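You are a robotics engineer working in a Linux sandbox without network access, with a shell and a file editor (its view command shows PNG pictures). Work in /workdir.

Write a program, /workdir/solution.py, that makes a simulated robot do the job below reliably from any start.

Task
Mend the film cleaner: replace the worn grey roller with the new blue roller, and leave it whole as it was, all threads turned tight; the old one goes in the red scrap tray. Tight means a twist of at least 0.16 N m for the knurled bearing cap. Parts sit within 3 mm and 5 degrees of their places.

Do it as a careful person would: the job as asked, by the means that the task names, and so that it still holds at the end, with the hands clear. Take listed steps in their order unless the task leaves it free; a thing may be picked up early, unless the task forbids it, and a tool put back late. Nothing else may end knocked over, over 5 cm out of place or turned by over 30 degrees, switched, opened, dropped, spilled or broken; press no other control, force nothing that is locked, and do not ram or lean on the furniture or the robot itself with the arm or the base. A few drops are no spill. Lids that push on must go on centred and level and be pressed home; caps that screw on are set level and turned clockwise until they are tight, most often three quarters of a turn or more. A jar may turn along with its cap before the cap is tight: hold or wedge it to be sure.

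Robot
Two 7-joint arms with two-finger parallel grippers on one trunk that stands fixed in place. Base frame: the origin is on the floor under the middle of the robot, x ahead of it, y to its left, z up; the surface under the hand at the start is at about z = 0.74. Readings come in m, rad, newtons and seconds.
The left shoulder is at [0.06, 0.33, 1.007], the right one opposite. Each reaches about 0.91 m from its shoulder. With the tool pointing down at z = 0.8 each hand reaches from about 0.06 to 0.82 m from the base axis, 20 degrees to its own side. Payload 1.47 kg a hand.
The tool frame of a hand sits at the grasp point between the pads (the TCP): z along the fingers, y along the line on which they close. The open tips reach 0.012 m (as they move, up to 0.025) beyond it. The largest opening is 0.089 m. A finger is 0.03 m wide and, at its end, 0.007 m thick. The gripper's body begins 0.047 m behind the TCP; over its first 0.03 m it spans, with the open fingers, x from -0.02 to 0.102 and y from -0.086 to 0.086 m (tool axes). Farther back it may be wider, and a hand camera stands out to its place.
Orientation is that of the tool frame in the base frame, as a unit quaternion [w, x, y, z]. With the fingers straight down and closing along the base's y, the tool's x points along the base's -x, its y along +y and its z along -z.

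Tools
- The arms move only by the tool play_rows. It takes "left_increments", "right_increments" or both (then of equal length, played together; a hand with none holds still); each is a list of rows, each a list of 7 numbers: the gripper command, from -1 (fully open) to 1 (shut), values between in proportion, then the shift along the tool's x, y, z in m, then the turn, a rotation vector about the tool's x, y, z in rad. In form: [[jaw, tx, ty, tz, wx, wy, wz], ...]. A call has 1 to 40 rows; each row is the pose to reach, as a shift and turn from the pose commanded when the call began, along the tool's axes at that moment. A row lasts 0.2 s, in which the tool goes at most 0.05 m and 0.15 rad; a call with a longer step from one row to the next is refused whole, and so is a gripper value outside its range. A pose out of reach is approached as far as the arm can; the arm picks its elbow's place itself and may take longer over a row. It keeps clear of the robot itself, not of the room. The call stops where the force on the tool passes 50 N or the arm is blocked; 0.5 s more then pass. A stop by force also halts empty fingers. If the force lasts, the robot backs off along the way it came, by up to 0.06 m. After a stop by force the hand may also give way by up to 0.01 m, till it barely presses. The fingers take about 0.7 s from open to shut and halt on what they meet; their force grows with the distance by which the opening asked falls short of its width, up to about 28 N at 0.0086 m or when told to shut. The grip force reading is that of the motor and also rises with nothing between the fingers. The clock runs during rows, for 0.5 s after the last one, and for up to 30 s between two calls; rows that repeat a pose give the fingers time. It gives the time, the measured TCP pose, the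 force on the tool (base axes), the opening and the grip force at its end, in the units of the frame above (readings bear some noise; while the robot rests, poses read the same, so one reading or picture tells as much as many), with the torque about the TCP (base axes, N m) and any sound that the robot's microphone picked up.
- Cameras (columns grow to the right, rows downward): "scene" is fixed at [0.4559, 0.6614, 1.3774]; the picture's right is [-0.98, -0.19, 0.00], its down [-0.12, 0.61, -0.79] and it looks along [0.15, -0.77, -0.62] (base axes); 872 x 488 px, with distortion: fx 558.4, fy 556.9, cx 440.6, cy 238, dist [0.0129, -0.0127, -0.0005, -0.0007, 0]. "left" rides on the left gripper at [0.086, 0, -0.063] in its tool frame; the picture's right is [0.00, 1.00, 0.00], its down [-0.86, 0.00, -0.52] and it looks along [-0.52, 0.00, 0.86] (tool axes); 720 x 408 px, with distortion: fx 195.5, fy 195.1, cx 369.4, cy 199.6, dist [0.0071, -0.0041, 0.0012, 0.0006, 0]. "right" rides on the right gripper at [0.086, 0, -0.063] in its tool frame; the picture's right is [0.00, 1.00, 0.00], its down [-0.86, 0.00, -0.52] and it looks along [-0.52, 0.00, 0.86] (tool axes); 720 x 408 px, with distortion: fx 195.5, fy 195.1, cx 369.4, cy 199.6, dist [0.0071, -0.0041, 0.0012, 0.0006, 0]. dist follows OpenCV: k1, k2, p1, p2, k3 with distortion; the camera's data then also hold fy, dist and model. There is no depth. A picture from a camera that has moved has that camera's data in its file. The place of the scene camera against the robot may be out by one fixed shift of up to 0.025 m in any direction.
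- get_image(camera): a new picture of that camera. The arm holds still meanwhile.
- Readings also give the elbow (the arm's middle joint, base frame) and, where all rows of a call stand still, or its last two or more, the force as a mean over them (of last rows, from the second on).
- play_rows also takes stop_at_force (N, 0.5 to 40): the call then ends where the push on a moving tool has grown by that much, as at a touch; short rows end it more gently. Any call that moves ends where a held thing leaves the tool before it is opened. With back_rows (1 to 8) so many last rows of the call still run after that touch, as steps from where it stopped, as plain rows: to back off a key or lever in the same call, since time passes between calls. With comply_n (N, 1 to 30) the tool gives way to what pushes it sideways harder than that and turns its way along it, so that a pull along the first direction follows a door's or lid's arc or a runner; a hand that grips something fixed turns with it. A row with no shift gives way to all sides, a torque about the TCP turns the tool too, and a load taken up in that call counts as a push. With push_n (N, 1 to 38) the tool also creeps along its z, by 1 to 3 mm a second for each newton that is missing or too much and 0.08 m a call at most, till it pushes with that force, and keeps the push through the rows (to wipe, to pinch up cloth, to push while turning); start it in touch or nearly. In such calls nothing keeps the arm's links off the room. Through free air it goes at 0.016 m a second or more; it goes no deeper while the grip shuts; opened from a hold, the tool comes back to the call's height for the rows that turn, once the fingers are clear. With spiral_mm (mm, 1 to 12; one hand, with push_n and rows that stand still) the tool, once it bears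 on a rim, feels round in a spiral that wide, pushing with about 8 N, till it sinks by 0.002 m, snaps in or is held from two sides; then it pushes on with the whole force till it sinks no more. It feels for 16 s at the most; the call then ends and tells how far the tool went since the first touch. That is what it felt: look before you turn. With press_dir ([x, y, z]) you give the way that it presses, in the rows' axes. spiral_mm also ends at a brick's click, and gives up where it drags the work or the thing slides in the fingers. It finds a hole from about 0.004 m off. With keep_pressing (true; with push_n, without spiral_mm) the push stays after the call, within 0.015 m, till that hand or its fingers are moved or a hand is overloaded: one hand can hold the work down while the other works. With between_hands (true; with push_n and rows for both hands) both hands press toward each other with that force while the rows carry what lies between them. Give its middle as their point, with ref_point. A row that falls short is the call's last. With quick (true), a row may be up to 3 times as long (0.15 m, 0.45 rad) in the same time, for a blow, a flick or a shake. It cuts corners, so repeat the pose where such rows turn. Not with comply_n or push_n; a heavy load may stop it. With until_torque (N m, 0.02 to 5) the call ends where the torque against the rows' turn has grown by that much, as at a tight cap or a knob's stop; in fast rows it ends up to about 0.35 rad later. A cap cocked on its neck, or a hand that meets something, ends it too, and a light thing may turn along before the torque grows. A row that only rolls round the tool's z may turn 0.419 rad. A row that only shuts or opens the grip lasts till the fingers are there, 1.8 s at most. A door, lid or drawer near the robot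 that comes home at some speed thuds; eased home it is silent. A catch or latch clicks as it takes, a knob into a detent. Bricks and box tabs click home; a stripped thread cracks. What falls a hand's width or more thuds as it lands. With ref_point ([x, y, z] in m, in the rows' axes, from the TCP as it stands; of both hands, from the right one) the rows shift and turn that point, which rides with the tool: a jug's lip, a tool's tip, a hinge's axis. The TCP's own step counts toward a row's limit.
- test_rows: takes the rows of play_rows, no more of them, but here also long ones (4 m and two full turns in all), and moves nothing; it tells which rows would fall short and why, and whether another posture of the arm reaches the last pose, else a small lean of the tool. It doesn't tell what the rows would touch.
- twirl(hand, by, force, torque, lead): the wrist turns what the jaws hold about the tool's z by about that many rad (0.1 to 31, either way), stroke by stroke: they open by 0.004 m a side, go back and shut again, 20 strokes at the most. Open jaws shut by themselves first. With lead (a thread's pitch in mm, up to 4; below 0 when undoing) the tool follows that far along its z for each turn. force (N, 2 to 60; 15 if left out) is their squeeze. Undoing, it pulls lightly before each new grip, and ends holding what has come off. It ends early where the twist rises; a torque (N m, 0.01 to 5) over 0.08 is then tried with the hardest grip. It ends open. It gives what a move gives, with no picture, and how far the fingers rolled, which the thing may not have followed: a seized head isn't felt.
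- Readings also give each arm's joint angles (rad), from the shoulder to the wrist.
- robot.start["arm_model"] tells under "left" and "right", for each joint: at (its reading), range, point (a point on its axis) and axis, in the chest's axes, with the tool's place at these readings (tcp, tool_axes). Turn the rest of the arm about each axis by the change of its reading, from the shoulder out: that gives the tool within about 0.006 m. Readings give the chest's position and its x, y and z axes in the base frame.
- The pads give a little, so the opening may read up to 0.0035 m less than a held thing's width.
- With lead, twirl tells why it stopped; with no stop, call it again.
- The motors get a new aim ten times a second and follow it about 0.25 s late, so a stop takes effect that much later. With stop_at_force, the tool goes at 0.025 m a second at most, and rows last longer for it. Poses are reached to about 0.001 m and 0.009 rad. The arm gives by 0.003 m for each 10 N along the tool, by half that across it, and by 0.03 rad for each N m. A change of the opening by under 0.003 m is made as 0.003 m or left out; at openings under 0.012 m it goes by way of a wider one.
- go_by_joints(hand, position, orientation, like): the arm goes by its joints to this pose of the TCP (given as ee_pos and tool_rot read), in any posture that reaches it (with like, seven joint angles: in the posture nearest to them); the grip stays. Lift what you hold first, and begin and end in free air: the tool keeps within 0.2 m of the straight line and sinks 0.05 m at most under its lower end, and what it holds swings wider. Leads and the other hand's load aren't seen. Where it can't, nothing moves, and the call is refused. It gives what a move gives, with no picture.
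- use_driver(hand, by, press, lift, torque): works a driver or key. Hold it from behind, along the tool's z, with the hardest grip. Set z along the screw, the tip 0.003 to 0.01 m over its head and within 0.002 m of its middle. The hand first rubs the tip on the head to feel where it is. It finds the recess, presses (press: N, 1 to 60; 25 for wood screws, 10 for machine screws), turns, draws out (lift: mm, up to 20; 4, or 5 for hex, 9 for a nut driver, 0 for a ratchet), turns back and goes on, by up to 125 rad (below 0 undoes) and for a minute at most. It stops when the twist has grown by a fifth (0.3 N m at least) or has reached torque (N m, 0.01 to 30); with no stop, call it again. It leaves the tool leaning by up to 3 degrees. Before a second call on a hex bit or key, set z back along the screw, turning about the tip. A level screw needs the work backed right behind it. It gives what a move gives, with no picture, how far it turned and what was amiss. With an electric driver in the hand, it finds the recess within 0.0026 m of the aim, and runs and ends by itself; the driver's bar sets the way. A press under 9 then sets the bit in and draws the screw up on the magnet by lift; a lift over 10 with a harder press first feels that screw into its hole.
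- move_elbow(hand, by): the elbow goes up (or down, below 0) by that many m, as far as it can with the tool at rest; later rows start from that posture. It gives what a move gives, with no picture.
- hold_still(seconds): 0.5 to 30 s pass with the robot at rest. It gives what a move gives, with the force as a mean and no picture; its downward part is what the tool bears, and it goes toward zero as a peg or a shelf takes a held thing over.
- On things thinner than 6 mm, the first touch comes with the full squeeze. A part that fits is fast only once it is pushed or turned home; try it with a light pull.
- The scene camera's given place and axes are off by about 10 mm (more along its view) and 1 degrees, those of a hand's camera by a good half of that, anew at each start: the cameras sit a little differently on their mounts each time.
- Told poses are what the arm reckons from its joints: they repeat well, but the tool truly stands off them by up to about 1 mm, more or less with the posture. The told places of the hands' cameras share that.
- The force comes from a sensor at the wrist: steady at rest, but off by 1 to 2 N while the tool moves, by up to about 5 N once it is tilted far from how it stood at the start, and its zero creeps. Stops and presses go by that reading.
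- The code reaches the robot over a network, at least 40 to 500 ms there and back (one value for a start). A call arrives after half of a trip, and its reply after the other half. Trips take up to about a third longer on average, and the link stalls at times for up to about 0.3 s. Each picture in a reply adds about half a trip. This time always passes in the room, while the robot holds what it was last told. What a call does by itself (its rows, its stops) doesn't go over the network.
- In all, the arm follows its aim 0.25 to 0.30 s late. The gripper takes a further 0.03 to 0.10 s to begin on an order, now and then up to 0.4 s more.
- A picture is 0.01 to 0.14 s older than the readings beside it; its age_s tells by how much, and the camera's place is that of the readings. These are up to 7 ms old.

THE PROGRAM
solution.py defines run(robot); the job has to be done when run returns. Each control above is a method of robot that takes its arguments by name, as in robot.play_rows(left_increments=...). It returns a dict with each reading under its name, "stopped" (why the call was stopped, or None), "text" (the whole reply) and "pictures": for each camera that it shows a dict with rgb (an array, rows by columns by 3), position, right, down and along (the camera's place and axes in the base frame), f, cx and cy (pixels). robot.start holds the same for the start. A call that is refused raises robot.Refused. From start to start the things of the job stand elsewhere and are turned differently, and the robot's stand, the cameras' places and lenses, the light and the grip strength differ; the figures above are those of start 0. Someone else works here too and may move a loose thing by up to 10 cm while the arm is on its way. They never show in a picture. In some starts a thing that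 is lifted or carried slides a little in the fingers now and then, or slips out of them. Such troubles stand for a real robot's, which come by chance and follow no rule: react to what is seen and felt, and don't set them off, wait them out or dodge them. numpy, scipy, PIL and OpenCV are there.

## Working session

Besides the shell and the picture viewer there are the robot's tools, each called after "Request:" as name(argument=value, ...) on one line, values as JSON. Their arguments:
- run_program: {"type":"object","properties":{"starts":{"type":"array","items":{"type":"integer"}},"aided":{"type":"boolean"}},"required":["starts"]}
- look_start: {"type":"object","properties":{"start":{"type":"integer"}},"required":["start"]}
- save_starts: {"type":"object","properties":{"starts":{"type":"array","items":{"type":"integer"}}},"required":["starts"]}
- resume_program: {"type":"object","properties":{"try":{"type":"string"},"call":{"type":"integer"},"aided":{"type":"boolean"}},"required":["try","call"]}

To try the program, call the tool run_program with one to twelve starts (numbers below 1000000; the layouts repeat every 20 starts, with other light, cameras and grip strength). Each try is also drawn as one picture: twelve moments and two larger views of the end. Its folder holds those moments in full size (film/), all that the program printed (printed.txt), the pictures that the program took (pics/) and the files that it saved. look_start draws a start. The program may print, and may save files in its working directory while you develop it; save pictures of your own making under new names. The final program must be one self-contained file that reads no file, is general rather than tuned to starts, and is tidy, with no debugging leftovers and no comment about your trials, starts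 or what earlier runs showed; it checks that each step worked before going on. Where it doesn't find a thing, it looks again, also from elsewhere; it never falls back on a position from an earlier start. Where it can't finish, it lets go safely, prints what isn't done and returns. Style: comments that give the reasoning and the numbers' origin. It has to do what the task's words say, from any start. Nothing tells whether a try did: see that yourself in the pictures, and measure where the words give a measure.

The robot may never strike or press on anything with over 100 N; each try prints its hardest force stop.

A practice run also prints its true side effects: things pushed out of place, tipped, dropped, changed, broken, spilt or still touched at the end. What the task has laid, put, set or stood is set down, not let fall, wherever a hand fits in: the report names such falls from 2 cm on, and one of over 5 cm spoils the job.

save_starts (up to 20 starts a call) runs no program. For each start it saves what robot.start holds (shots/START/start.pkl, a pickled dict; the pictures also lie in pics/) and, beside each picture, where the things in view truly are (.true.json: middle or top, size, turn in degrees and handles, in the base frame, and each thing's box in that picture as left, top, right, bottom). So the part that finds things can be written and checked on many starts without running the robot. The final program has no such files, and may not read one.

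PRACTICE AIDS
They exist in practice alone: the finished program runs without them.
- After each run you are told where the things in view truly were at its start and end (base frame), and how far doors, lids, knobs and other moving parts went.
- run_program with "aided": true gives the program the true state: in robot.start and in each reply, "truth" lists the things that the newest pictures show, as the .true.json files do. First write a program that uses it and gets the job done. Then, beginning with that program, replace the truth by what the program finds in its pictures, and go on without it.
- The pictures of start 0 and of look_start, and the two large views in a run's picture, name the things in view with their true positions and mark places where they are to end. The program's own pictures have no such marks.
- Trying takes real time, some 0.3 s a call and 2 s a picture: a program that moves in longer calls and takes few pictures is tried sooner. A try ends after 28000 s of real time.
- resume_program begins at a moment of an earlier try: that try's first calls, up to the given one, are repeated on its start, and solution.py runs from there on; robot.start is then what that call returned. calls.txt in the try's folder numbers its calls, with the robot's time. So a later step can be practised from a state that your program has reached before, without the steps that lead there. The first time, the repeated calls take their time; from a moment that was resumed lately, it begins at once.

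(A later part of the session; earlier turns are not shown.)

```bash
cd /workdir; ls; ls w; cat w/dbg.py w/inj0.py w/inj1.py w/mk.sh w/rep.sh w/ed.py
```

```text
__pycache__
pics
runs
shots
solution.py
start0
w
a1.py
base.py
cols.pkl
dbg.py
ds.py
e1.py
e2.py
e3.py
e4.py
ed.py
gains.pkl
h.png
inj0.py
inj1.py
lay.py
m.png
m2.png
mk.sh
mont.py
mounts.pkl
old
rep.sh
sc0.png
sc12.png
sc16.png
sc4.png
sc8.png
slips.py
sol.py
t1.py
t10.py
t11.py
t2.py
t3.py
t4.py
t5.py
t6.py
t7.py
t8.py
t9.py
v0.py
v1.py
v2.py
z0.png


# ================= development wrapper =================
import pickle, sys, traceback
np.set_printoptions(suppress=True, linewidth=250, precision=4)
_n = [0]; _calls = [0]; _notes = []
_print = print
def print(*a): _notes.append(' '.join(map(str, a))); _print('##', *a)
def _who():
    f = sys._getframe(2); names = []
    while f and f.f_code.co_name not in ('attempt', 'run'): names.append(f.f_code.co_name); f = f.f_back
    return '.'.join(n for n in names[::-1] if n[0] not in '_<')
def _tr(r): return [t for t in (r.get('truth') or []) if 'centre' in t]
_play = Hand.play
def _p(s, poses, **k):
    who = _who()
    if 'HOOK' in globals(): HOOK(s, who, poses, k)
    try: return _play(s, poses, **k)
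    finally:
        r = s.reply; m = s.measured(); e = (m - poses[-1]) * 1e3; ih = ''
        ts = [t for t in _tr(r) if np.linalg.norm(t['centre'] - m[:3]) < 0.04 and ('cap' in t['name'] or t['name'].endswith('roller'))]
        if ts: t = ts[0]; ih = f"IH {np.round(attitude(m).inv().apply(t['centre'] - m[:3]) * 1e3, 1)} y{t['yaw']:.0f} t{t['tilt']} z{t['centre'][2]}"
        _print(f"t{r['time']:.0f} {s.name[0]} {who[-34:]}", m[:4], 'e', np.round(e[:3], 1), np.round(e[3:]).astype(int), 'F', s.read('ft_force'), 'T', s.read('torque'), 'w', s.read('width'), 'j', s.read('joint angles')[[0, 1, 2, 6]].round(1), (r['stopped'] or '')[29:60], ih)
Hand.play = _p
def _l(s):
    r = s.robot.get_image(camera=s.name); p = dict(r['pictures'][s.name]); who = _who()
    p.update(reading={k: v for k, v in s.reply.items() if k not in ('pictures', 'arm_model', 'text')}, truth=r.get('truth'), cam=s.name, mount=s.mount, gain=s.gain)
    pickle.dump(p, open(f'p_{_n[0]:03d}_{s.name[0]}_{who}.pkl', 'wb')); _print('LOOK', _n[0], who); _n[0] += 1
    v = View(r['pictures'][s.name], s.mount, s.gain); v.truth = _tr(r); return v
Hand.look = _l
def _wrap(name):
    f = globals()[name]
    def g(*a):
        out = f(*a); v = [x for x in a if isinstance(x, View)][0]; txt = []
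        for o in (out if isinstance(out, list) else [] if out is None else [out]):
            key = 'cap' if name == 'find_dots' else 'blue' if name.startswith('fit') else a[0] if name == 'find_bars' else 'cap' if 'cap' in name else 'grey'
            ts = [t for t in getattr(v, 'truth', []) if key in t['name'] and apart(t['centre'], o) < 0.05]
            txt.append(f"{o}" + (f" err {np.round((o[:3] - ts[0]['centre'] - (0.015 * UP if name == 'find_dots' else 0)) * 1e3, 1)}" if ts else ''))
        _print('   ', name, a[0] if isinstance(a[0], str) else '', '; '.join(txt) or 'NONE')
        return out
    globals()[name] = g
for _name in [k for k in list(globals()) if k.startswith(('find_', 'fit_'))]: _wrap(_name)
_seek = Job.seek
def _s(s, hand, name, *a, **k):
    out = _seek(s, hand, name, *a, **k); _print('    SEEK', name, out); return out
Job.seek = _s
def run(robot):
    job = None
    try:
        job = globals()['JOB'] = Job(robot); job.run()
    except Exception: _notes.append(traceback.format_exc()[-700:]); _print(traceback.format_exc())
    finally:
        if job: _print('STATE table', job.table, 'studs', list(job.studs.values()), 'seen', list(job.seen_studs.values()), 'mounts', [h.mount * 1e3 for h in job.hands])
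        if job: _print('TIME', max(h.reply['time'] for h in job.hands))
        r = robot.get_image(camera='scene')
        for t in _tr(r): _print('END', t)
        _print((' ' * 99 + '\n') * 30)
_LAY = np.array([[0.609, 0.217], [0.618, 0.289], [0.675, 0.31], [0.612, 0.27], [0.591, 0.295], [0.49, 0.27], [0.541, 0.387], [0.636, 0.309], [0.614, 0.26], [0.555, 0.146], [0.506, 0.213], [0.643, 0.278], [0.514, 0.394], [0.633, 0.189], [0.485, 0.228], [0.605, 0.278], [0.618, 0.389], [0.573, 0.23], [0.485, 0.358], [0.521, 0.209]])

_done = set()
def HOOK(s, who, poses, k):
    b = [t for t in _tr(s.robot.start) if 'blue' in t['name']][0]['centre']
    lay = int(np.argmin(np.linalg.norm(_LAY - b[:2], axis=1)))
    for n, (hand, name, frac, *kick) in enumerate(FAULTS.get(lay, [])):
        if n in _done or not s.holding or s.name[0] != hand or not who.endswith(name): continue
        _done.add(n); m = max(1, int(round(len(poses) * frac)))
        _play(s, poses[:m].copy(), **k)
        here = s.pose.copy()
        if kick: _play(s, np.linspace(here, here + kick[0], 9)[1:])
        for jaw in (-0.3, 1): s.robot.play_rows(**{s.name + '_increments': [[jaw, 0, 0, 0, 0, 0, 0]] * 3}) if jaw < 0 else None
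        s.holding = False; s.opening = 0.058
        _play(s, np.linspace(s.pose, here + [0, 0, 0.025, 0, 0, 0], 9)[1:]); s.opening = 0; _play(s, [s.pose]); s.holding = True
        print('INJECT', hand, name, frac); poses[:] = s.pose
        for t in _tr(s.robot.get_image(camera='scene')): _print('NOW', t['name'], t['centre'], t['yaw'], t['tilt'])
        return
FAULTS = {0: [('r', 'scrap_grey_roller.pick_roller.feel', 1), ('l', 'fit_blue_roller.pick_roller.feel', 1), ('l', 'refit_cap.pick_cap.go', 1)],
 1: [('r', 'scrap_grey_roller.go', 0.25), ('l', 'fit_blue_roller.go', 1), ('l', 'start_cap.travel.go', 0.5)],
 2: [('r', 'scrap_grey_roller.go', 0.6), ('l', 'start_cap.travel.go', 1), ('r', 'refit_cap.pick_cap.go', 1)],
 3: [('r', 'scrap_grey_roller.go', 1), ('l', 'start_cap.travel.go', 0.85)],
 4: [('r', 'scrap_grey_roller.travel.go', 0.5), ('r', 'start_cap.travel.go', 0.3)],
 5: [('r', 'scrap_grey_roller.travel.go', 1), ('l', 'fit_blue_roller.go', 0.15)],
 6: [('l', 'fit_blue_roller.go', 0.4), ('r', 'start_cap.travel.go', 0.7)],
 7: [('l', 'fit_blue_roller.go', 0.65), ('r', 'refit_cap.pick_cap.go', 0.6)],
 8: [('l', 'unscrew.feel', 1), ('l', 'fit_blue_roller.go', 0.85)],
 9: [('r', 'unscrew.feel', 1), ('r', 'remove_cap.travel.go', 1)],
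 10: [('l', 'remove_cap.travel.go', 0.4), ('r', 'remove_cap.travel.go', 0.15)],
 17: [('r', 'scrap_grey_roller.go', 0.1), ('r', 'start_cap.travel.go', 0.92)]}
#!/bin/bash
cd /workdir/w; cat sol.py dbg.py "$@" > ../solution.py; python -m py_compile ../solution.py && echo built
#!/bin/bash
# summary of one batch of runs
for d in $(ls -dv /workdir/runs/$1_*); do echo "== $(basename $d) $(grep -h '^TIME' $d/printed.txt)"; grep -h '^##\|Error' $d/printed.txt | sed 's/## The \(.\)[a-z]* cap is tight: /\1 /; s/## The film cleaner is mended./OK/; s/ turns,//; s/ N m\.//' | cut -c1-170 | tr '\n' '|'; echo; done
import sys
class Ed:
    def __init__(s,f='/workdir/w/sol.py'): s.f=f; s.s=open(f).read()
    def r(s,a,b):
        assert s.s.count(a)==1,(s.s.count(a),a); s.s=s.s.replace(a,b)
    def between(s,a,b,new):
        assert s.s.count(a)==1,(s.s.count(a),a); i=s.s.index(a); j=s.s.index(b,i); s.s=s.s[:i]+new+s.s[j:]
    def w(s): open(s.f,'w').write(s.s)
```

```bash
cd /workdir; sed -n 318,552p w/sol.py
```

```text
    def stretch(self, pose):
        """From shoulder to wrist, which lies 0.247 m behind the TCP and 0.076 m off the tool's
        axis (arm model). The straight arm spans 0.649 m."""
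        axis = attitude(pose).apply(UP)
        line = pose[:3] - 0.247 * axis - self.shoulder
        return np.hypot(line @ axis, np.linalg.norm(np.cross(line, axis)) - 0.076)

    def astride(self, centre, facing, depth):
        """The pose that has a level rod `depth` beyond the TCP. The camera faces as asked if the
        wrist allows it, else the opposite way; far out, the hand leans round the rod to reach it."""
        roll = self.roll(centre, facing)
        if not ROLL_MIN < roll < ROLL_MAX:
            roll = (roll + np.pi) % TAU
        for angle in sorted(np.linspace(-0.4, 0.4, 41), key=abs):
            pose = self.pose_at(centre, roll, angle * level(facing))
            # Leaning lowers one fingertip, about 0.02 m to the side, so the grip gets shallower.
            pose[:3] -= attitude(pose).apply(UP) * (depth + 0.02 * abs(angle))
            if self.stretch(pose) < 0.63:
                return pose
        raise Failed(f"the place is beyond the {self.name} hand's reach")

    def play(self, poses, **options):
        """Run through the poses, rest on the last, and tell whether a stop ended that early."""
        back, jaw = attitude(self.aim).inv(), 1 - 2 * self.opening / JAW_SPAN
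        rows = [np.r_[jaw, back.apply(pose[:3] - self.aim[:3]), (back * attitude(pose)).as_rotvec()].tolist()
                for pose in [*poses, poses[-1]]]
        self.reply = self.robot.play_rows(**{f"{self.name}_increments": rows}, **options)
        stopped, measured = self.reply["stopped"], self.measured()
        error = measured - poses[-1]
        astray = np.linalg.norm(error[:3]) > 0.008 or np.linalg.norm(error[3:]) > 0.06
        if stopped and "row's line" in stopped:         # a touch, always sought straight up or down
            self.pose = self.aim = raised(poses[-1], measured[2])
        elif stopped or astray or "push_n" in options:
            self.pose = self.aim = measured
        else:                                           # a free hand shows errors of the reckoning
            self.pose, self.aim = poses[-1], poses[-1] + (0 if self.opening == 0 else error / 3)
        if self.holding and self.read("width") < 0.022:     # the thinnest part of a cap is 0.026 m
            self.holding = False
            raise Failed("the part slipped out of the fingers")
        if (stopped or astray) and not options:
            raise Failed(stopped or f"the {self.name} hand fell short of its pose")
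        return bool(stopped)

    def go(self, pose):
        """Move straight through free air, within the limits of a row and gently with a load."""
        way = pose - self.pose
        rows = max(1, np.linalg.norm(way[:3]) / (0.025 if self.holding else 0.04), np.linalg.norm(way[3:]) / 0.135)
        poses = np.linspace(self.pose, pose, int(np.ceil(rows)) + 1)[1:]
        for first in range(0, len(poses), 39):
            self.play(poses[first:first + 39])

    def travel(self, pose, z):
        """Go there without passing lower than z on the way."""
        if self.pose[2] < z - 0.002:
            self.go(raised(self.pose, z))
        if pose[2] < z - 0.002:
            self.go(raised(pose, z))
        self.go(pose)

    def feel(self, z, force):
        """Creep up or down to z, at most 4 mm a row; True if that much force stopped it sooner."""
        rows = min(39, int(abs(z - self.pose[2]) / 0.004) + 1)
        return self.play(np.linspace(self.pose, raised(self.pose, z), rows + 1)[1:], stop_at_force=force)

    def screw(self, angle, step=0.41, **options):
        """Turn anticlockwise, rising as a cap's thread does; True if a stop ended that early."""
        end = self.pose + [0, 0, PITCH * angle / TAU, angle, 0, 0]
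        return self.play(np.linspace(self.pose, end, int(np.ceil(abs(angle) / step)) + 1), **options)

    def open(self, opening):
        self.holding = False
        if opening != self.opening:
            self.opening = opening
            self.play([self.aim])

    def grip(self, width):
        """Shut on a part of that width. The pads give, so it may read 3.5 mm thinner."""
        self.open(0)
        if not -0.005 < self.read("width") - width < 0.003:
            raise Failed(f"the fingers shut to {self.read('width'):.4f} m, not to {width} m")
        self.holding = True

    def regrip(self, point, roll):
        """Free the fingers, spin them round a standing cap and take it with the TCP at `point`."""
        self.open(max(self.opening, CAP_WIDTH + 0.012))
        end = self.pose_at(point, roll)
        start = np.r_[point, self.pose[3], 0, 0]
        self.play(np.linspace(start, end, int(np.ceil(abs(end[3] - start[3]) / 0.41)) + 1))
        self.grip(CAP_WIDTH)

    def rest(self, z):
        """Clear the work by way of height z, and unwind the arm: working close to the shoulder,
        its first and third joints drift against each other towards their stops."""
        if np.linalg.norm(self.pose[:3] - self.home) < 0.01:
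            return
        roll = np.clip(self.roll(self.pose, self.pose[3]), ROLL_MIN, ROLL_MAX)
        home = self.pose_at(self.home, roll)
        if self.pose[2] < self.home[2]:
            with suppress(Failed):      # a wound-up arm may fall short; the joints' move mends that
                self.travel(home, z)
        if self.pose[2] < z - 0.002:
            raise Failed(f"the {self.name} hand can't rise from the work")
        elbow_up = [self.side * (roll - home[3]), 0.3, 0, 1.8, 0, 1.1, self.side * (roll - np.pi)]
        self.reply = self.robot.go_by_joints(hand=self.name, position=self.home.tolist(), like=np.array(elbow_up).tolist(),
                                             orientation=np.roll(attitude(home).as_quat(), 1).tolist())
        self.pose = self.aim = self.measured()


def raised(pose, z):
    return np.r_[pose[:2], z, pose[3:]]


# ---------------------------------------------------------------- the job

# The TCP over a cap's top and a roller's axis: the pads then cover the knob, or reach well past
# the roller's widest part, while their tips stay clear of the plate and of the roller's rest.
CAP_GRIP, ROLLER_GRIP = 0.003, 0.011
TIGHT, SNUG = 0.16, 0.26            # the task's least twist, and one just short of the thread's hard stop
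TRIES = 4


class Job:
    def __init__(self, robot):
        self.robot = robot
        self.hands = self.left, self.right = Hand(robot, "left"), Hand(robot, "right")
        self.table = 0.74           # as told, until it is felt
        self.studs = {}             # for each hand: the dot of its cap when that is tight,
        self.seen_studs = {}        # the same as it looks from where that hand fits a roller,
        self.caps = {}              # and where that dot was last
        self.rollers = {}           # for each colour: x, y, z and heading, as last known
        self.tray = None

    # Heights of the TCP. The studs and a fitted roller stand 0.049 m high, a cap hangs 0.033 m
    # under the TCP, and 0.011 m are left for a part that slides in the fingers. Loads go no
    # higher than that, so that one that slips out doesn't fall far.
    @property
    def carry_z(self):
        return self.table + 0.093

    @property
    def clear_z(self):
        return self.table + CAP_TOP + TIP_REACH + 0.02

    def other(self, hand):
        return self.right if hand is self.left else self.left

    def outward(self, hand):
        """The direction along the roller's axis towards this hand's stud."""
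        return level(heading(self.studs[hand] - self.studs[self.other(hand)]))

    def seat(self):
        """x, y, z and heading of a roller that lies in the slots."""
        middle = at(sum(self.studs.values()) / 2, self.table + AXLE_HEIGHT)
        return np.r_[middle, heading(self.outward(self.left))]

    # ------------------------------------------------------------ looking for things

    def survey(self, hand, point):
        """A picture from 0.2 m over a point, or as near to that as the arm stays well bent."""
        out = np.clip(apart(point, hand.shoulder) - 0.04, 0.46, 0.6)
        place = hand.shoulder + out * level(heading(point[:3] - hand.shoulder))
        hand.open(JAW_SPAN)
        roll = ROLL_MIN if hand is self.left else ROLL_MAX
        hand.travel(hand.pose_at(at(place, point[2] + 0.2), roll), self.clear_z)
        return hand.look()

    def seek(self, hand, name, find, around):
        """Look from one place after another until two lines of sight to a thing meet just over
        the table. That gives its height too, and rules out the pictures of it on the leaflet."""
        sightings = []
        for shift in ((0, 0.07), (0, -0.07), (-0.12, 0), (0, 0.2), (0, -0.2), (0.12, 0), (-0.2, -0.35), (-0.2, 0.35)):
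            place = around[:3] + [shift[0], shift[1] * hand.side, 0]
            if apart(place, self.other(hand).pose) < 0.3:
                continue
            view = self.survey(hand, place)
            things = sorted(find(view, place, 0.3), key=lambda thing: apart(thing, around))
            for thing, (eye, earlier) in product(things, sightings):
                point, miss = crossing(view.eye, thing[:3], eye, earlier[:3])
                if apart(eye, view.eye) > 0.05 and miss < 0.01 and abs(point[2] - around[2]) < 0.05:
                    return np.r_[point, thing[3:]]
            sightings += [(view.eye, thing) for thing in things]
        raise Failed(f"the {name} is nowhere to be seen")

    def approach(self, hand, name, find, thing, hover):
        """Go to the pose `hover(thing)` and return the thing as it is seen from there. It may
        have been moved or have fallen elsewhere; then it is sought anew."""
        for _ in range(TRIES):
            hand.travel(hover(thing), self.clear_z)
            seen = nearest(find(hand.look(), thing[:3], 0.04), thing, 0.02)
            if seen is not None:
                return seen
            thing = self.seek(hand, name, find, thing)
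        raise Failed(f"the {name} isn't where it seems to be from above")

    def locate_cleaner(self, hand):
        ahead = at(hand.shoulder * [1, 0, 0] + [0.55, 0, 0], self.table + CAP_TOP)      # where both hands reach
        cleaner = self.seek(hand, "film cleaner", find_cleaners, ahead)
        for each in self.hands:
            self.studs[each] = cleaner[:3] + each.side * level(cleaner[3] % np.pi) * CAP_SPACING / 2

    def measure_cap(self, hand):
        """Find this hand's cap exactly, and calibrate its camera on it.

        The camera sits over a centimetre off its told place, while the fits need a millimetre.
        That error turns with the wrist and the dot stays, so views from all round part the two."""
        sightings, top, height_doubt = [], self.studs[hand], 0.01

        def sight(pose):
            hand.go(pose)
            view = hand.look()
            dot = nearest(find_dots(view, top, 0.05), top, 0.05)
            if dot is None:
                self.locate_cleaner(hand)
                raise Failed("the cap's dot isn't in the picture")
            sightings.append((view.picture, view.project(dot)))
            hand.mount, dot = calibrate(sightings, top, height_doubt)
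            return dot

        first, last = (ROLL_MIN, ROLL_MAX)[::hand.side]
        hand.open(JAW_SPAN)
        top = sight(hand.pose_at(top + 0.12 * UP - 0.05 * level(heading(top - hand.shoulder)), first))
        top = sight(hand.pose_at(top + 0.07 * UP, np.pi))
        hand.open(0)
        hand.go(hand.pose_at(top + 0.06 * UP, first))
        if not hand.feel(top[2], 3):
            raise Failed("the fingertips didn't meet the cap")
        top, height_doubt = at(top, hand.pose[2] - TIP_REACH), 0.0001
        hand.mount, top = calibrate(sightings, top, height_doubt)
        hand.go(raised(hand.pose, hand.pose[2] + 0.006))
        hand.open(JAW_SPAN)
        for roll, height in ((first, 0.03), (np.pi, 0.006), (last, 0.006)):
            top = sight(hand.pose_at(top + height * UP, roll))
        # Last, the dot is put where the end of a held roller's sleeve shows over the slots.
        outward = self.outward(hand)
        top = sight(hand.astride(top - 0.07 * outward, heading(-outward), ROLLER_GRIP))
```

```bash
cd /workdir; ls runs | tail -30; w/rep.sh 010; for s in 40 41 42 43 46 50; do echo == $s; grep -h 'NOW\|INJECT\|^END' runs/010_start$s/printed.txt | cut -c1-200; done
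```

```text
007_start6
007_start9
008_start1
008_start12
008_start3
008_start9
009_start20
009_start22
009_start24
009_start25
009_start26
009_start27
009_start28
009_start30
009_start31
009_start33
009_start35
009_start37
010_start37
010_start40
010_start41
010_start42
010_start43
010_start44
010_start45
010_start46
010_start47
010_start48
010_start49
010_start50
== 010_start37 TIME 612.0
## INJECT r scrap_grey_roller.go 0.1|## Trying to lay the grey roller in the tray: the part slipped out of the fingers.|l 3.0 0.28|## INJECT r start_cap.travel.go 0.92|## Trying to screw the right cap tight: the part slipped out of the fingers.|r 3.0 0.31|OK|
== 010_start40 TIME 565.0
## INJECT r scrap_grey_roller.pick_roller.feel 1|## Trying to lay the grey roller in the tray: the part slipped out of the fingers.|## INJECT l fit_blue_roller.pick_roller.feel 1|## Trying to fit the blue roller: the part slipped out of the fingers.|## INJECT l refit_cap.pick_cap.go 1|## Trying to screw the left cap tight: the part slipped out of the fingers.|## Trying to screw the left cap tight: the cap is nowhere to be seen.|## Trying to screw the left cap tight: the cap is nowhere to be seen.|## Trying to screw the left cap tight: the cap is nowhere to be seen.|## Not done: screw the left cap tight; screw the right cap tight.|
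== 010_start41 TIME 356.3
## INJECT r scrap_grey_roller.go 0.25|## Trying to lay the grey roller in the tray: the part slipped out of the fingers.|## Trying to lay the grey roller in the tray: the fingers shut to 0.0000 m, not to 0.032 m.|## Trying to lay the grey roller in the tray: the place is beyond the right hand's reach.|## Trying to lay the grey roller in the tray: the place is beyond the right hand's reach.|## Not done: lay the grey roller in the tray; fit the blue roller; screw the left cap tight; screw the right cap tight.|
== 010_start42 TIME 387.5
## INJECT r scrap_grey_roller.go 0.6|## Trying to lay the grey roller in the tray: the part slipped out of the fingers.|## Trying to lay the grey roller in the tray: the place is beyond the right hand's reach.|## Trying to lay the grey roller in the tray: the place is beyond the right hand's reach.|## Trying to lay the grey roller in the tray: the place is beyond the right hand's reach.|## Not done: lay the grey roller in the tray; fit the blue roller; screw the left cap tight; screw the right cap tight.|
== 010_start43 TIME 352.0
## INJECT r scrap_grey_roller.go 1|## Trying to lay the grey roller in the tray: the part slipped out of the fingers.|## Trying to lay the grey roller in the tray: the place is beyond the right hand's reach.|## Trying to lay the grey roller in the tray: the place is beyond the right hand's reach.|## Trying to lay the grey roller in the tray: the place is beyond the right hand's reach.|## Not done: lay the grey roller in the tray; fit the blue roller; screw the left cap tight; screw the right cap tight.|
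== 010_start44 TIME 549.1
## INJECT r scrap_grey_roller.travel.go 0.5|## Trying to lay the grey roller in the tray: the part slipped out of the fingers.|l 3.0 0.28|## INJECT r start_cap.travel.go 0.3|## Trying to screw the right cap tight: the part slipped out of the fingers.|r 3.0 0.29|OK|
== 010_start45 TIME 714.7
## INJECT r scrap_grey_roller.travel.go 1|## Trying to lay the grey roller in the tray: the part slipped out of the fingers.|## INJECT l fit_blue_roller.go 0.15|## Trying to fit the blue roller: the part slipped out of the fingers.|l 3.0 0.28|r 3.0 0.28|OK|
== 010_start46 TIME 669.9
## Trying to lay the grey roller in the tray: the part slipped out of the fingers.|## Trying to lay the grey roller in the tray: the grey roller didn't come down on the tray's floor.|## INJECT l fit_blue_roller.go 0.4|## Trying to fit the blue roller: the part slipped out of the fingers.|l 3.0 0.28|## INJECT r start_cap.travel.go 0.7|## Trying to screw the right cap tight: the part slipped out of the fingers.|## Trying to screw the right cap tight: the right hand fell short of its pose.|## Trying to screw the right cap tight: the right hand fell short of its pose.|## Trying to screw the right cap tight: the right hand fell short of its pose.|## Not done: screw the right cap tight.|
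== 010_start47 TIME 577.6
## INJECT l fit_blue_roller.go 0.65|## Trying to fit the blue roller: the part slipped out of the fingers.|l 3.0 0.29|## INJECT r refit_cap.pick_cap.go 0.6|## Trying to screw the right cap tight: the part slipped out of the fingers.|r 3.0 0.27|OK|
== 010_start48 TIME 664.5
## INJECT l unscrew.feel 1|## Trying to take the left cap off: the part slipped out of the fingers.|## INJECT l fit_blue_roller.go 0.85|## Trying to fit the blue roller: the part slipped out of the fingers.|l 3.0 0.29|r 3.0 0.26|OK|
== 010_start49 TIME 673.0
## INJECT r unscrew.feel 1|## Trying to take the right cap off: the part slipped out of the fingers.|## INJECT r remove_cap.travel.go 1|## Trying to take the right cap off: the part slipped out of the fingers.|l 3.0 0.29|r 3.0 0.26|OK|
== 010_start50 TIME 296.6
## INJECT l remove_cap.travel.go 0.4|## Trying to take the left cap off: the part slipped out of the fingers.|## Trying to take the left cap off: the cap is nowhere to be seen.|## Trying to take the left cap off: the cap is nowhere to be seen.|## Trying to take the left cap off: the cap is nowhere to be seen.|## Not done: take the left cap off; measure the right cap; take the right cap off; lay the grey roller in the tray; fit the blue roller; screw the left cap tight; screw t|
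== 40
## INJECT r scrap_grey_roller.pick_roller.feel 1
NOW new blue roller [0.609, 0.217, 0.764] -33.0 15
NOW knurled bearing cap [0.45, 0.055, 0.755] -60.0 0
NOW knurled bearing cap [0.45, -0.08, 0.755] -35.0 0
NOW worn grey roller [0.58, -0.015, 0.773] -90.0 15
NOW roller rest [0.609, 0.218, 0.753] -33.0 0
NOW red scrap tray [0.61, -0.27, 0.754] 180.0 0
NOW leaflet [0.869, 0.04, 0.873] -98.0 0
## INJECT l fit_blue_roller.pick_roller.feel 1
NOW new blue roller [0.61, 0.221, 0.764] -33.0 45
NOW knurled bearing cap [0.45, 0.055, 0.755] -60.0 0
NOW knurled bearing cap [0.45, -0.08, 0.755] -35.0 0
NOW worn grey roller [0.609, -0.276, 0.76] 0.0 22
NOW roller rest [0.61, 0.219, 0.753] -33.0 0
NOW red scrap tray [0.61, -0.27, 0.754] 180.0 0
NOW leaflet [0.869, 0.04, 0.873] -98.0 0
## INJECT l refit_cap.pick_cap.go 1
NOW new blue roller [0.58, -0.015, 0.773] 90.0 45
NOW knurled bearing cap [0.487, 0.014, 0.755] -92.0 180
NOW knurled bearing cap [0.45, -0.08, 0.755] -35.0 0
NOW worn grey roller [0.609, -0.276, 0.76] 0.0 22
NOW roller rest [0.61, 0.22, 0.753] -33.0 0
NOW red scrap tray [0.61, -0.27, 0.754] 180.0 0
NOW leaflet [0.869, 0.04, 0.873] -98.0 0
END {'name': 'new blue roller', 'centre': [0.58, -0.015, 0.773], 'size': [0.238, 0.032, 0.032], 'yaw': 90.0, 'tilt': 45, 'foot_top_z': [0.75, 0.795]}
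END {'name': 'knurled bearing cap', 'centre': [0.487, 0.014, 0.755], 'size': [0.035, 0.035, 0.03], 'yaw': -92.0, 'tilt': 180, 'foot_top_z': [0.74, 0.77]}
END {'name': 'knurled bearing cap', 'centre': [0.45, -0.08, 0.755], 'size': [0.035, 0.035, 0.03], 'yaw': -35.0, 'tilt': 0, 'foot_top_z': [0.74, 0.77]}
END {'name': 'worn grey roller', 'centre': [0.609, -0.276, 0.76], 'size': [0.238, 0.032, 0.032], 'yaw': 0.0, 'tilt': 22, 'foot_top_z': [0.739, 0.781]}
END {'name': 'red scrap tray', 'centre': [0.61, -0.27, 0.754], 'size': [0.28, 0.1, 0.028], 'yaw': 180.0, 'tilt': 0, 'foot_top_z': [0.74, 0.768]}
END {'name': 'roller rest', 'centre': [0.61, 0.22, 0.753], 'size': [0.23, 0.05, 0.026], 'yaw': -33.0, 'tilt': 0, 'foot_top_z': [0.74, 0.766]}
== 41
## INJECT r scrap_grey_roller.go 0.25
NOW new blue roller [0.618, 0.289, 0.764] 24.0 15
NOW knurled bearing cap [0.449, 0.104, 0.755] -55.0 0
NOW knurled bearing cap [0.449, -0.03, 0.755] -35.0 0
NOW worn grey roller [0.783, 0.001, 0.756] -85.0 22
NOW red scrap tray [0.61, -0.22, 0.754] 180.0 0
NOW roller rest [0.618, 0.29, 0.753] 24.0 0
NOW leaflet [0.89, 0.077, 0.873] -87.0 0
END {'name': 'new blue roller', 'centre': [0.618, 0.289, 0.764], 'size': [0.238, 0.032, 0.032], 'yaw': 24.0, 'tilt': 15, 'foot_top_z': [0.744, 0.783]}
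END {'name': 'knurled bearing cap', 'centre': [0.449, 0.104, 0.755], 'size': [0.035, 0.035, 0.03], 'yaw': -55.0, 'tilt': 0, 'foot_top_z': [0.74, 0.77]}
END {'name': 'knurled bearing cap', 'centre': [0.449, -0.03, 0.755], 'size': [0.035, 0.035, 0.03], 'yaw': -35.0, 'tilt': 0, 'foot_top_z': [0.74, 0.77]}
END {'name': 'worn grey roller', 'centre': [0.792, 0.002, 0.756], 'size': [0.238, 0.032, 0.032], 'yaw': -86.0, 'tilt': 38, 'foot_top_z': [0.733, 0.778]}
END {'name': 'roller rest', 'centre': [0.618, 0.29, 0.753], 'size': [0.23, 0.05, 0.026], 'yaw': 24.0, 'tilt': 0, 'foot_top_z': [0.74, 0.766]}
END {'name': 'red scrap tray', 'centre': [0.61, -0.22, 0.754], 'size': [0.28, 0.1, 0.028], 'yaw': 180.0, 'tilt': 0, 'foot_top_z': [0.74, 0.768]}
== 42
## INJECT r scrap_grey_roller.go 0.6
NOW new blue roller [0.675, 0.31, 0.764] 9.0 15
NOW knurled bearing cap [0.548, 0.154, 0.755] -53.0 0
NOW knurled bearing cap [0.55, 0.02, 0.755] -38.0 0
NOW worn grey roller [0.726, -0.079, 0.778] -98.0 82
NOW red scrap tray [0.71, -0.171, 0.754] 180.0 0
NOW roller rest [0.674, 0.311, 0.753] 9.0 0
NOW leaflet [0.984, 0.066, 0.873] -86.0 0
END {'name': 'new blue roller', 'centre': [0.675, 0.31, 0.764], 'size': [0.238, 0.032, 0.032], 'yaw': 9.0, 'tilt': 15, 'foot_top_z': [0.744, 0.783]}
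END {'name': 'knurled bearing cap', 'centre': [0.548, 0.154, 0.755], 'size': [0.035, 0.035, 0.03], 'yaw': -53.0, 'tilt': 0, 'foot_top_z': [0.74, 0.77]}
END {'name': 'knurled bearing cap', 'centre': [0.55, 0.02, 0.755], 'size': [0.035, 0.035, 0.03], 'yaw': -38.0, 'tilt': 0, 'foot_top_z': [0.74, 0.77]}
END {'name': 'worn grey roller', 'centre': [0.726, -0.079, 0.778], 'size': [0.238, 0.032, 0.032], 'yaw': -98.0, 'tilt': 82, 'foot_top_z': [0.745, 0.812]}
END {'name': 'roller rest', 'centre': [0.674, 0.311, 0.753], 'size': [0.23, 0.05, 0.026], 'yaw': 9.0, 'tilt': 0, 'foot_top_z': [0.74, 0.766]}
END {'name': 'red scrap tray', 'centre': [0.71, -0.171, 0.754], 'size': [0.28, 0.1, 0.028], 'yaw': 180.0, 'tilt': 0, 'foot_top_z': [0.74, 0.768]}
== 43
## INJECT r scrap_grey_roller.go 1
NOW new blue roller [0.612, 0.27, 0.764] -24.0 15
NOW knurled bearing cap [0.55, 0.101, 0.755] -54.0 0
NOW knurled bearing cap [0.55, -0.03, 0.755] -38.0 0
NOW worn grey roller [0.715, -0.219, 0.784] -90.0 22
NOW red scrap tray [0.71, -0.22, 0.754] 180.0 0
NOW roller rest [0.613, 0.271, 0.753] -24.0 0
NOW leaflet [0.955, 0.122, 0.873] -104.0 0
END {'name': 'new blue roller', 'centre': [0.612, 0.27, 0.764], 'size': [0.238, 0.032, 0.032], 'yaw': -24.0, 'tilt': 15, 'foot_top_z': [0.744, 0.783]}
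END {'name': 'knurled bearing cap', 'centre': [0.55, 0.101, 0.755], 'size': [0.035, 0.035, 0.03], 'yaw': -54.0, 'tilt': 0, 'foot_top_z': [0.74, 0.77]}
END {'name': 'knurled bearing cap', 'centre': [0.55, -0.03, 0.755], 'size': [0.035, 0.035, 0.03], 'yaw': -38.0, 'tilt': 0, 'foot_top_z': [0.74, 0.77]}
END {'name': 'worn grey roller', 'centre': [0.715, -0.219, 0.784], 'size': [0.238, 0.032, 0.032], 'yaw': -90.0, 'tilt': 22, 'foot_top_z': [0.763, 0.805]}
END {'name': 'roller rest', 'centre': [0.613, 0.271, 0.753], 'size': [0.23, 0.05, 0.026], 'yaw': -24.0, 'tilt': 0, 'foot_top_z': [0.74, 0.766]}
END {'name': 'red scrap tray', 'centre': [0.71, -0.22, 0.754], 'size': [0.28, 0.1, 0.028], 'yaw': 180.0, 'tilt': 0, 'foot_top_z': [0.74, 0.768]}
== 46
## INJECT l fit_blue_roller.go 0.4
NOW new blue roller [0.574, 0.289, 0.756] 31.0 15
NOW knurled bearing cap [0.499, 0.206, 0.755] -52.0 0
NOW knurled bearing cap [0.501, 0.07, 0.755] -41.0 0
NOW worn grey roller [0.665, -0.134, 0.76] 0.0 112
NOW roller rest [0.541, 0.388, 0.753] -8.0 0
NOW leaflet [0.884, 0.214, 0.873] -106.0 0
NOW red scrap tray [0.662, -0.131, 0.754] 179.0 0
## INJECT r start_cap.travel.go 0.7
NOW new blue roller [0.63, 0.135, 0.773] 90.0 15
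NOW knurled bearing cap [0.63, 0.24, 0.794] 2.0 0
NOW knurled bearing cap [0.586, -0.051, 0.755] 13.0 180
NOW worn grey roller [0.665, -0.134, 0.76] 0.0 112
NOW red scrap tray [0.662, -0.131, 0.754] 179.0 0
NOW roller rest [0.541, 0.388, 0.753] -8.0 0
NOW leaflet [0.884, 0.214, 0.873] -106.0 0
END {'name': 'new blue roller', 'centre': [0.63, 0.135, 0.773], 'size': [0.238, 0.032, 0.032], 'yaw': 90.0, 'tilt': 15, 'foot_top_z': [0.753, 0.792]}
END {'name': 'knurled bearing cap', 'centre': [0.63, 0.24, 0.794], 'size': [0.035, 0.035, 0.03], 'yaw': 2.0, 'tilt': 0, 'foot_top_z': [0.779, 0.809]}
END {'name': 'knurled bearing cap', 'centre': [0.586, -0.051, 0.755], 'size': [0.035, 0.035, 0.03], 'yaw': 13.0, 'tilt': 180, 'foot_top_z': [0.74, 0.77]}
END {'name': 'worn grey roller', 'centre': [0.665, -0.134, 0.76], 'size': [0.238, 0.032, 0.032], 'yaw': 0.0, 'tilt': 112, 'foot_top_z': [0.739, 0.781]}
END {'name': 'roller rest', 'centre': [0.541, 0.388, 0.753], 'size': [0.23, 0.05, 0.026], 'yaw': -8.0, 'tilt': 0, 'foot_top_z': [0.74, 0.766]}
END {'name': 'red scrap tray', 'centre': [0.662, -0.131, 0.754], 'size': [0.28, 0.1, 0.028], 'yaw': 179.0, 'tilt': 0, 'foot_top_z': [0.74, 0.768]}
END {'name': 'leaflet', 'centre': [0.884, 0.214, 0.873], 'size': [0.42, 0.193, 0.265], 'yaw': -106.0, 'tilt': 0, 'foot_top_z': [0.74, 1.005]}
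== 50
## INJECT l remove_cap.travel.go 0.4
NOW new blue roller [0.506, 0.213, 0.764] 18.0 15
NOW knurled bearing cap [0.553, 0.173, 0.755] 20.0 180
NOW knurled bearing cap [0.58, -0.12, 0.794] -90.0 0
NOW worn grey roller [0.58, -0.015, 0.773] -90.0 4
NOW roller rest [0.506, 0.215, 0.753] 18.0 0
NOW leaflet [0.777, 0.031, 0.873] -92.0 0
NOW red scrap tray [0.61, -0.27, 0.754] 180.0 0
END {'name': 'new blue roller', 'centre': [0.506, 0.213, 0.764], 'size': [0.238, 0.032, 0.032], 'yaw': 18.0, 'tilt': 15, 'foot_top_z': [0.744, 0.783]}
END {'name': 'knurled bearing cap', 'centre': [0.553, 0.173, 0.755], 'size': [0.035, 0.035, 0.03], 'yaw': 20.0, 'tilt': 180, 'foot_top_z': [0.74, 0.77]}
END {'name': 'knurled bearing cap', 'centre': [0.58, -0.12, 0.794], 'size': [0.035, 0.035, 0.03], 'yaw': -90.0, 'tilt': 0, 'foot_top_z': [0.779, 0.809]}
END {'name': 'worn grey roller', 'centre': [0.58, -0.015, 0.773], 'size': [0.238, 0.032, 0.032], 'yaw': -90.0, 'tilt': 4, 'foot_top_z': [0.756, 0.79]}
END {'name': 'red scrap tray', 'centre': [0.61, -0.27, 0.754], 'size': [0.28, 0.1, 0.028], 'yaw': 180.0, 'tilt': 0, 'foot_top_z': [0.74, 0.768]}
END {'name': 'roller rest', 'centre': [0.506, 0.215, 0.753], 'size': [0.23, 0.05, 0.026], 'yaw': 18.0, 'tilt': 0, 'foot_top_z': [0.74, 0.766]}
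```

```bash
cd /workdir; f=runs/010_start46/printed.txt; n=$(grep -n 'slipped out' $f | head -1 | cut -d: -f1); sed -n "$((n-6)),$((n+36))p" $f | cut -c1-260
```

```text
t238 r scrap_grey_roller.pick_roller.open [0.6276 0.1351 0.8229 1.5779] e [-0.1 -0.  -0.2] [ 4 -1  0] F [ 0.5 -0.3 -0.7] T [0.07 0.04 0.01] w 0.0514 j [ 0.9  1.1 -0.3  2.2]  
t239 r scrap_grey_roller.pick_roller.go [0.6276 0.1351 0.8221 1.568 ] e [-0.1  0.   0.1] [-3 -3 -1] F [ 0.2  0.  -0.6] T [0.03 0.01 0.01] w 0.0514 j [ 0.9  1.1 -0.3  2.2]  
t241 r scrap_grey_roller.pick_roller.feel [0.6272 0.135  0.7863 1.568 ] e [-0.5 -0.1 -0.7] [-3 -3 -1] F [ 0.3 -0.2 -0.9] T [0.06 0.02 0.01] w 0.0514 j [ 0.9  1.1 -0.3  2.2]  IH [-0.  -0.6 13.6] y-90 t5 z0.773
t243 r _grey_roller.pick_roller.grip.open [0.6271 0.1351 0.7865 1.5694] e [-0.4  0.1 -0.3] [-1 -2 -1] F [ 0.5 -1.2 -0.6] T [0.25 0.11 0.05] w 0.0315 j [ 0.9  1.1 -0.3  2.2]  IH [ 0.1 -0.7 13.8] y-90 t4 z0.773
t246 r scrap_grey_roller.pick_roller.feel [0.6273 0.135  0.8277 1.5694] e [-0.2 -0.  -0.3] [-1 -2 -1] F [ 0.   0.2 -3.4] T [ 0.01 -0.02  0.  ] w 0.0315 j [ 0.9  1.1 -0.3  2.2]  IH [-0.  -0.5 14. ] y-90 t4 z0.814
t248 r scrap_grey_roller.go [ 0.6519 -0.0451  0.8279  1.5736] e [-9.8 73.2 -0.1] [  3  -4 -50] F [ 0.2 -0.9 -1. ] T [0.12 0.02 0.01] w 0.0 j [ 0.7  0.8 -0.3  1.9] : the held thing left the tool; 
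## Trying to lay the grey roller in the tray: the part slipped out of the fingers.
t249 r let_go.open [ 0.6521 -0.0454  0.8278  1.5736] e [ 0.2 -0.3 -0.1] [0 1 1] F [ 0.2 -0.6 -0.9] T [0.11 0.02 0.01] w 0.0522 j [ 0.7  0.8 -0.3  1.9]  
t250 r let_go.rest.travel.go [ 0.6519 -0.0453  0.8534  1.5736] e [ 0.  -0.2  0.4] [0 1 1] F [ 0.3 -0.1 -0.2] T [ 0.03  0.03 -0.01] w 0.0522 j [ 0.7  0.7 -0.3  1.9]  
t254 r let_go.rest.travel.go [ 0.5596 -0.4897  0.9472  0.8145] e [-0.4  0.3  0.1] [-1 -1 -3] F [-0.1 -0.5 -0.8] T [ 0.08 -0.03  0.  ] w 0.0522 j [ 0.3  0.3 -0.7  1.9]  
t257 r scrap_grey_roller.seek.survey.open [ 0.5605 -0.4898  0.9475  0.8145] e [ 0.4  0.  -0.1] [0 0 0] F [ 0.  -0.4 -0.5] T [ 0.09 -0.01  0.01] w 0.0889 j [-0.2  0.2 -0.1  2. ]  
t265 r _grey_roller.seek.survey.travel.go [ 0.6222 -0.1975  0.9675  5.8252] e [-0.6 -0.1 -0.5] [ 1  3 -3] F [ 0.3 -0.4 -0.6] T [0.06 0.04 0.02] w 0.0889 j [-0.2  0.4  0.6 -2.3]  
LOOK 23 scrap_grey_roller.seek.survey
    find_bars red [ 0.6617 -0.1283  0.768   0.    ] err [-0.3  1.7 14. ]
t269 r _grey_roller.seek.survey.travel.go [ 0.6026 -0.0763  0.9682  6.0305] e [-0.8 -0.7  0.2] [-1  0 -2] F [-0.3 -0.6 -0.5] T [ 0.1  -0.06  0.  ] w 0.0889 j [-0.   0.5  0.6 -2.3]  
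LOOK 24 scrap_grey_roller.seek.survey
    find_bars red [ 0.6597 -0.1263  0.768   0.    ] err [-2.3  3.7 14. ]
    SEEK red tray [ 0.6636 -0.1278  0.7622  0.    ]
t271 r scrap_grey_roller.pick_roller.open [ 0.6025 -0.0762  0.9682  6.0305] e [-0.6 -0.4  0.1] [ 0  0 -1] F [-0.1 -0.4 -0.5] T [ 0.06 -0.04  0.01] w 0.07 j [-0.   0.5  0.6 -2.3]  
t278 r ler.pick_roller.approach.travel.go [0.6271 0.135  0.8528 1.5694] e [-0.6 -0.1 -0.2] [-2  0 -1] F [ 0.6 -0.4 -0.7] T [0.08 0.07 0.01] w 0.07 j [ 0.8  1.  -0.2  2.3]  
LOOK 25 scrap_grey_roller.pick_roller.approach
    find_bars grey NONE
t280 r k_roller.approach.seek.survey.open [0.6271 0.1348 0.8526 1.5694] e [-0.4 -0.2 -0.3] [-1  0 -1] F [ 0.3 -0.2 -0.9] T [0.06 0.02 0.01] w 0.0889 j [ 0.8  1.  -0.2  2.3]  
t288 r ler.approach.seek.survey.travel.go [0.5534 0.0117 0.9734 6.1992] e [ 0.3 -0.1  0.4] [ 0 -2 -2] F [ 0.8 -0.1 -0.8] T [0.02 0.11 0.  ] w 0.0889 j [ 0.1  0.5  0.7 -2.2]  
LOOK 26 scrap_grey_roller.pick_roller.approach.seek.survey
    find_bars grey [0.6999 0.0091 0.773  1.3614] err [-7.1  4.1  9. ]; [0.8239 0.0831 0.773  0.0349]
t290 r ler.approach.seek.survey.travel.go [0.4768 0.1008 0.9733 6.3973] e [-0.4 -0.4  0.3] [ 2 -2  2] F [ 0.2  0.  -0.5] T [0.01 0.02 0.  ] w 0.0889 j [ 0.2  0.6  0.8 -2.2]  
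LOOK 27 scrap_grey_roller.pick_roller.approach.seek.survey
    find_bars grey [0.7039 0.0391 0.773  1.3265] err [-3.1 34.1  9. ]; [0.8479 0.2131 0.773  0.2443]; [0.8679 0.0711 0.773  0.    ]
t293 r ler.approach.seek.survey.travel.go [ 0.5947 -0.0808  0.9726  6.0305] e [ 1.   1.  -0.4] [ 2  4 -2] F [ 0.2 -0.3 -1. ] T [ 0.05  0.02 -0.01] w 0.0889 j [-0.1  0.5  0.7 -2.3]  
LOOK 28 scrap_grey_roller.pick_roller.approach.seek.survey
    find_bars grey [0.7019 0.0091 0.773  1.3265] err [-5.1  4.1  9. ]; [0.8159 0.0951 0.773  0.2443]; [0.8619 0.2411 0.773  0.4538]
    SEEK grey roller [0.7026 0.0092 0.7709 1.3265]
t302 r ler.pick_roller.approach.travel.go [0.7009 0.0102 0.8523 1.3279] e [-0.2  0.6 -0.7] [ 1 -1  2] F [ 0.1 -0.3 -0.4] T [0.07 0.01 0.02] w 0.0889 j [ 0.6  1.  -0.2  2.3]  
t303 r ler.pick_roller.approach.travel.go [0.7011 0.0101 0.8504 1.3295] e [ 0.   0.5 -0.5] [ 3 -1  2] F [-0.2 -0.3 -0.5] T [ 0.06 -0.04  0.01] w 0.0889 j [ 0.6  1.  -0.2  2.3]  
LOOK 29 scrap_grey_roller.pick_roller.approach
    find_bars grey [0.7066 0.0052 0.7709 1.2566] err [-0.4  0.2  6.9]
t304 r scrap_grey_roller.pick_roller.go [0.7046 0.006  0.821  1.2561] e [-0.2  0.2  0.1] [-1  0 -2] F [-0.2  0.1  0.5] T [ 0.01 -0.02  0.  ] w 0.0889 j [ 0.6  1.1 -0.2  2.4]  
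t306 r scrap_grey_roller.pick_roller.open [0.7046 0.006  0.821  1.2561] e [-0.1  0.1  0.1] [ 0  0 -1] F [-0.2 -0.2 -0.2] T [ 0.06 -0.03  0.  ] w 0.0522 j [ 0.6  1.1 -0.2  2.4]  
t307 r scrap_grey_roller.pick_roller.go [0.7045 0.0058 0.8192 1.2561] e [-0.3 -0.  -0.4] [-1  0 -2] F [ 0.2 -0.4 -0.5] T [0.08 0.02 0.  ] w 0.0522 j [ 0.6  1.1 -0.2  2.4]  
t310 r scrap_grey_roller.pick_roller.feel [0.7049 0.0058 0.7843 1.2561] e [ 0.1 -0.  -0.3] [-1  0 -2] F [ 0.2  0.  -0.7] T [0.01 0.01 0.  ] w 0.0522 j [ 0.6  1.1 -0.2  2.4]  IH [ 0.1  0.6 20.4] y-107 t112 z0.764
t311 r _grey_roller.pick_roller.grip.open [0.7046 0.0058 0.7845 1.2577] e [-0.2 -0.   0. ] [1 2 3] F [-1.1 -0.3 -0.9] T [0.3  0.02 0.12] w 0.0318 j [ 0.6  1.1 -0.2  2.3]  IH [-0.3 -0.6 20.8] y-109 t113 z0.764
t314 r scrap_grey_roller.pick_roller.feel [0.7049 0.0053 0.8282 1.2561] e [ 0.1 -0.5  0.2] [ 0 -1  3] F [ 0.4 -0.1 -3.7] T [0.04 0.05 0.  ] w 0.0318 j [ 0.6  1.1 -0.2  2.3]  IH [ 0.3 -0.4 21.5] y-109 t112 z0.807
```

```bash
cd /workdir; f=runs/010_start46/printed.txt; n=$(grep -n 'fell short' $f | head -1 | cut -d: -f1); sed -n "$((n-22)),$((n+4))p" $f | cut -c1-240
```

```text
NOW red scrap tray [0.662, -0.131, 0.754] 179.0 0
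NOW roller rest [0.541, 0.388, 0.753] -8.0 0
NOW leaflet [0.884, 0.214, 0.873] -106.0 0
t591 r refit_cap.start_cap.travel.go [0.5863 0.0442 0.8578 5.9233] e [-0.2 -0.3 -0.2] [ 1  2 -2] F [ 0.1 -0.1 -1. ] T [0.03 0.02 0.  ] w 0.0 j [ 0.2  0.8  0.7 -1.9]  
## Trying to screw the right cap tight: the part slipped out of the fingers.
t592 r let_go.open [0.5863 0.0442 0.8577 5.9233] e [-0.2 -0.3 -0.3] [ 1  2 -2] F [ 0.3 -0.1 -0.9] T [0.02 0.04 0.  ] w 0.0522 j [ 0.2  0.8  0.7 -1.9]  
t596 r let_go.rest.travel.go [ 0.5589 -0.4902  0.9474  4.9918] e [-1.1 -0.2  0.3] [-3 -1 -2] F [-0.4 -0.4 -0.8] T [ 0.09 -0.06  0.01] w 0.0522 j [-0.7  0.2  0.5 -2.1]  
t598 r refit_cap.pick_cap.open [ 0.5601 -0.4903  0.9467  4.9934] e [0.1 0.3 0. ] [0 0 0] F [-0.1 -0.2 -0.5] T [ 0.03 -0.02  0.02] w 0.07 j [-0.4  0.2  0.1 -2.1]  
t602 r it_cap.pick_cap.approach.travel.go [0.4987 0.0727 0.8532 3.8825] e [-0.9  1.3  0.2] [ 1 -1  4] F [ 0.3 -0.1 -0.6] T [0.02 0.05 0.01] w 0.07 j [0.5 0.6 0.3 0.1]  
t604 r it_cap.pick_cap.approach.travel.go [0.4989 0.0712 0.8047 3.8825] e [-0.7 -0.2 -0.3] [1 0 0] F [-0.4 -0.3  0. ] T [ 0.06 -0.07  0.  ] w 0.07 j [0.5 0.6 0.3 0.2]  
LOOK 52 refit_cap.pick_cap.approach
    find_dots  NONE
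t605 r pick_cap.approach.seek.survey.open [0.4991 0.0711 0.8058 3.8825] e [-0.2 -0.3  0.9] [ 1  1 -2] F [-0.2 -0.1 -0.6] T [ 0.03 -0.03  0.  ] w 0.0889 j [0.5 0.6 0.3 0.2]  
t606 r cap.approach.seek.survey.travel.go [0.4992 0.0719 0.8533 3.8825] e [-0.1  0.5  0.3] [ 1  1 -2] F [-0.5  0.  -0.1] T [ 0.01 -0.07  0.  ] w 0.0889 j [0.5 0.6 0.3 0.1]  
t611 r cap.approach.seek.survey.travel.go [ 0.4675 -0.0229  0.9698  6.2352] e [-0.1 -0.3 -0.2] [-4  0 -2] F [ 0.  -0.1 -0.8] T [ 0.03 -0.01  0.  ] w 0.0889 j [-0.1  0.2  0.8 -2.4]  
LOOK 53 refit_cap.pick_cap.approach.seek.survey
    find_dots  [0.6734 0.2882 0.77  ]
t612 r cap.approach.seek.survey.travel.go [0.4685 0.1092 0.9703 6.4133] e [-0.7  0.4  0.3] [0 2 6] F [-0.1 -0.5 -0.6] T [ 0.09 -0.02  0.01] w 0.0889 j [ 0.3  0.6  0.7 -2.2]  
LOOK 54 refit_cap.pick_cap.approach.seek.survey
    find_dots  [0.6715 0.2668 0.77  ] err [ 41.5  26.8 -39. ]
    SEEK cap [0.6285 0.2415 0.8099]
t616 r it_cap.pick_cap.approach.travel.go [0.5526 0.1791 0.9083 5.1066] e [-75.9 -62.4  55.3] [1177    3   -2] F [ 0.2 -0.1 -0.8] T [0.01 0.02 0.  ] w 0.0889 j [ 0.7  1.2  0.4 -1.1]  
## Trying to screw the right cap tight: the right hand fell short of its pose.
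t620 r let_go.rest.travel.go [ 0.5613 -0.4908  0.9491  3.9955] e [ 1.3 -0.8  2. ] [ 0 -3 -3] F [ 0.   0.  -0.8] T [0.02 0.   0.  ] w 0.0889 j [-0.5  0.2  0.2 -1.1]  
t622 r refit_cap.pick_cap.open [ 0.5598 -0.4898  0.9472  3.9973] e [0.1 0.3 0.1] [ 2 -2 -1] F [-0.9 -0.1 -0.2] T [ 0.04 -0.14  0.  ] w 0.07 j [-0.4  0.2  0.1 -1.2]  
t626 r it_cap.pick_cap.approach.travel.go [0.5006 0.0718 0.8548 3.8781] e [1.  0.4 1.8] [-4  3  3] F [-0.4  0.1 -0.5] T [-0.01 -0.06 -0.01] w 0.07 j [0.4 0.6 0.4 0.2]  
t628 r it_cap.pick_cap.approach.travel.go [0.5005 0.0714 0.8058 3.88  ] e [ 0.9 -0.   0.8] [-2  0  4] F [ 0.1 -0.6 -0.4] T [ 0.1   0.02 -0.01] w 0.07 j [0.4 0.6 0.4 0.2]  
```

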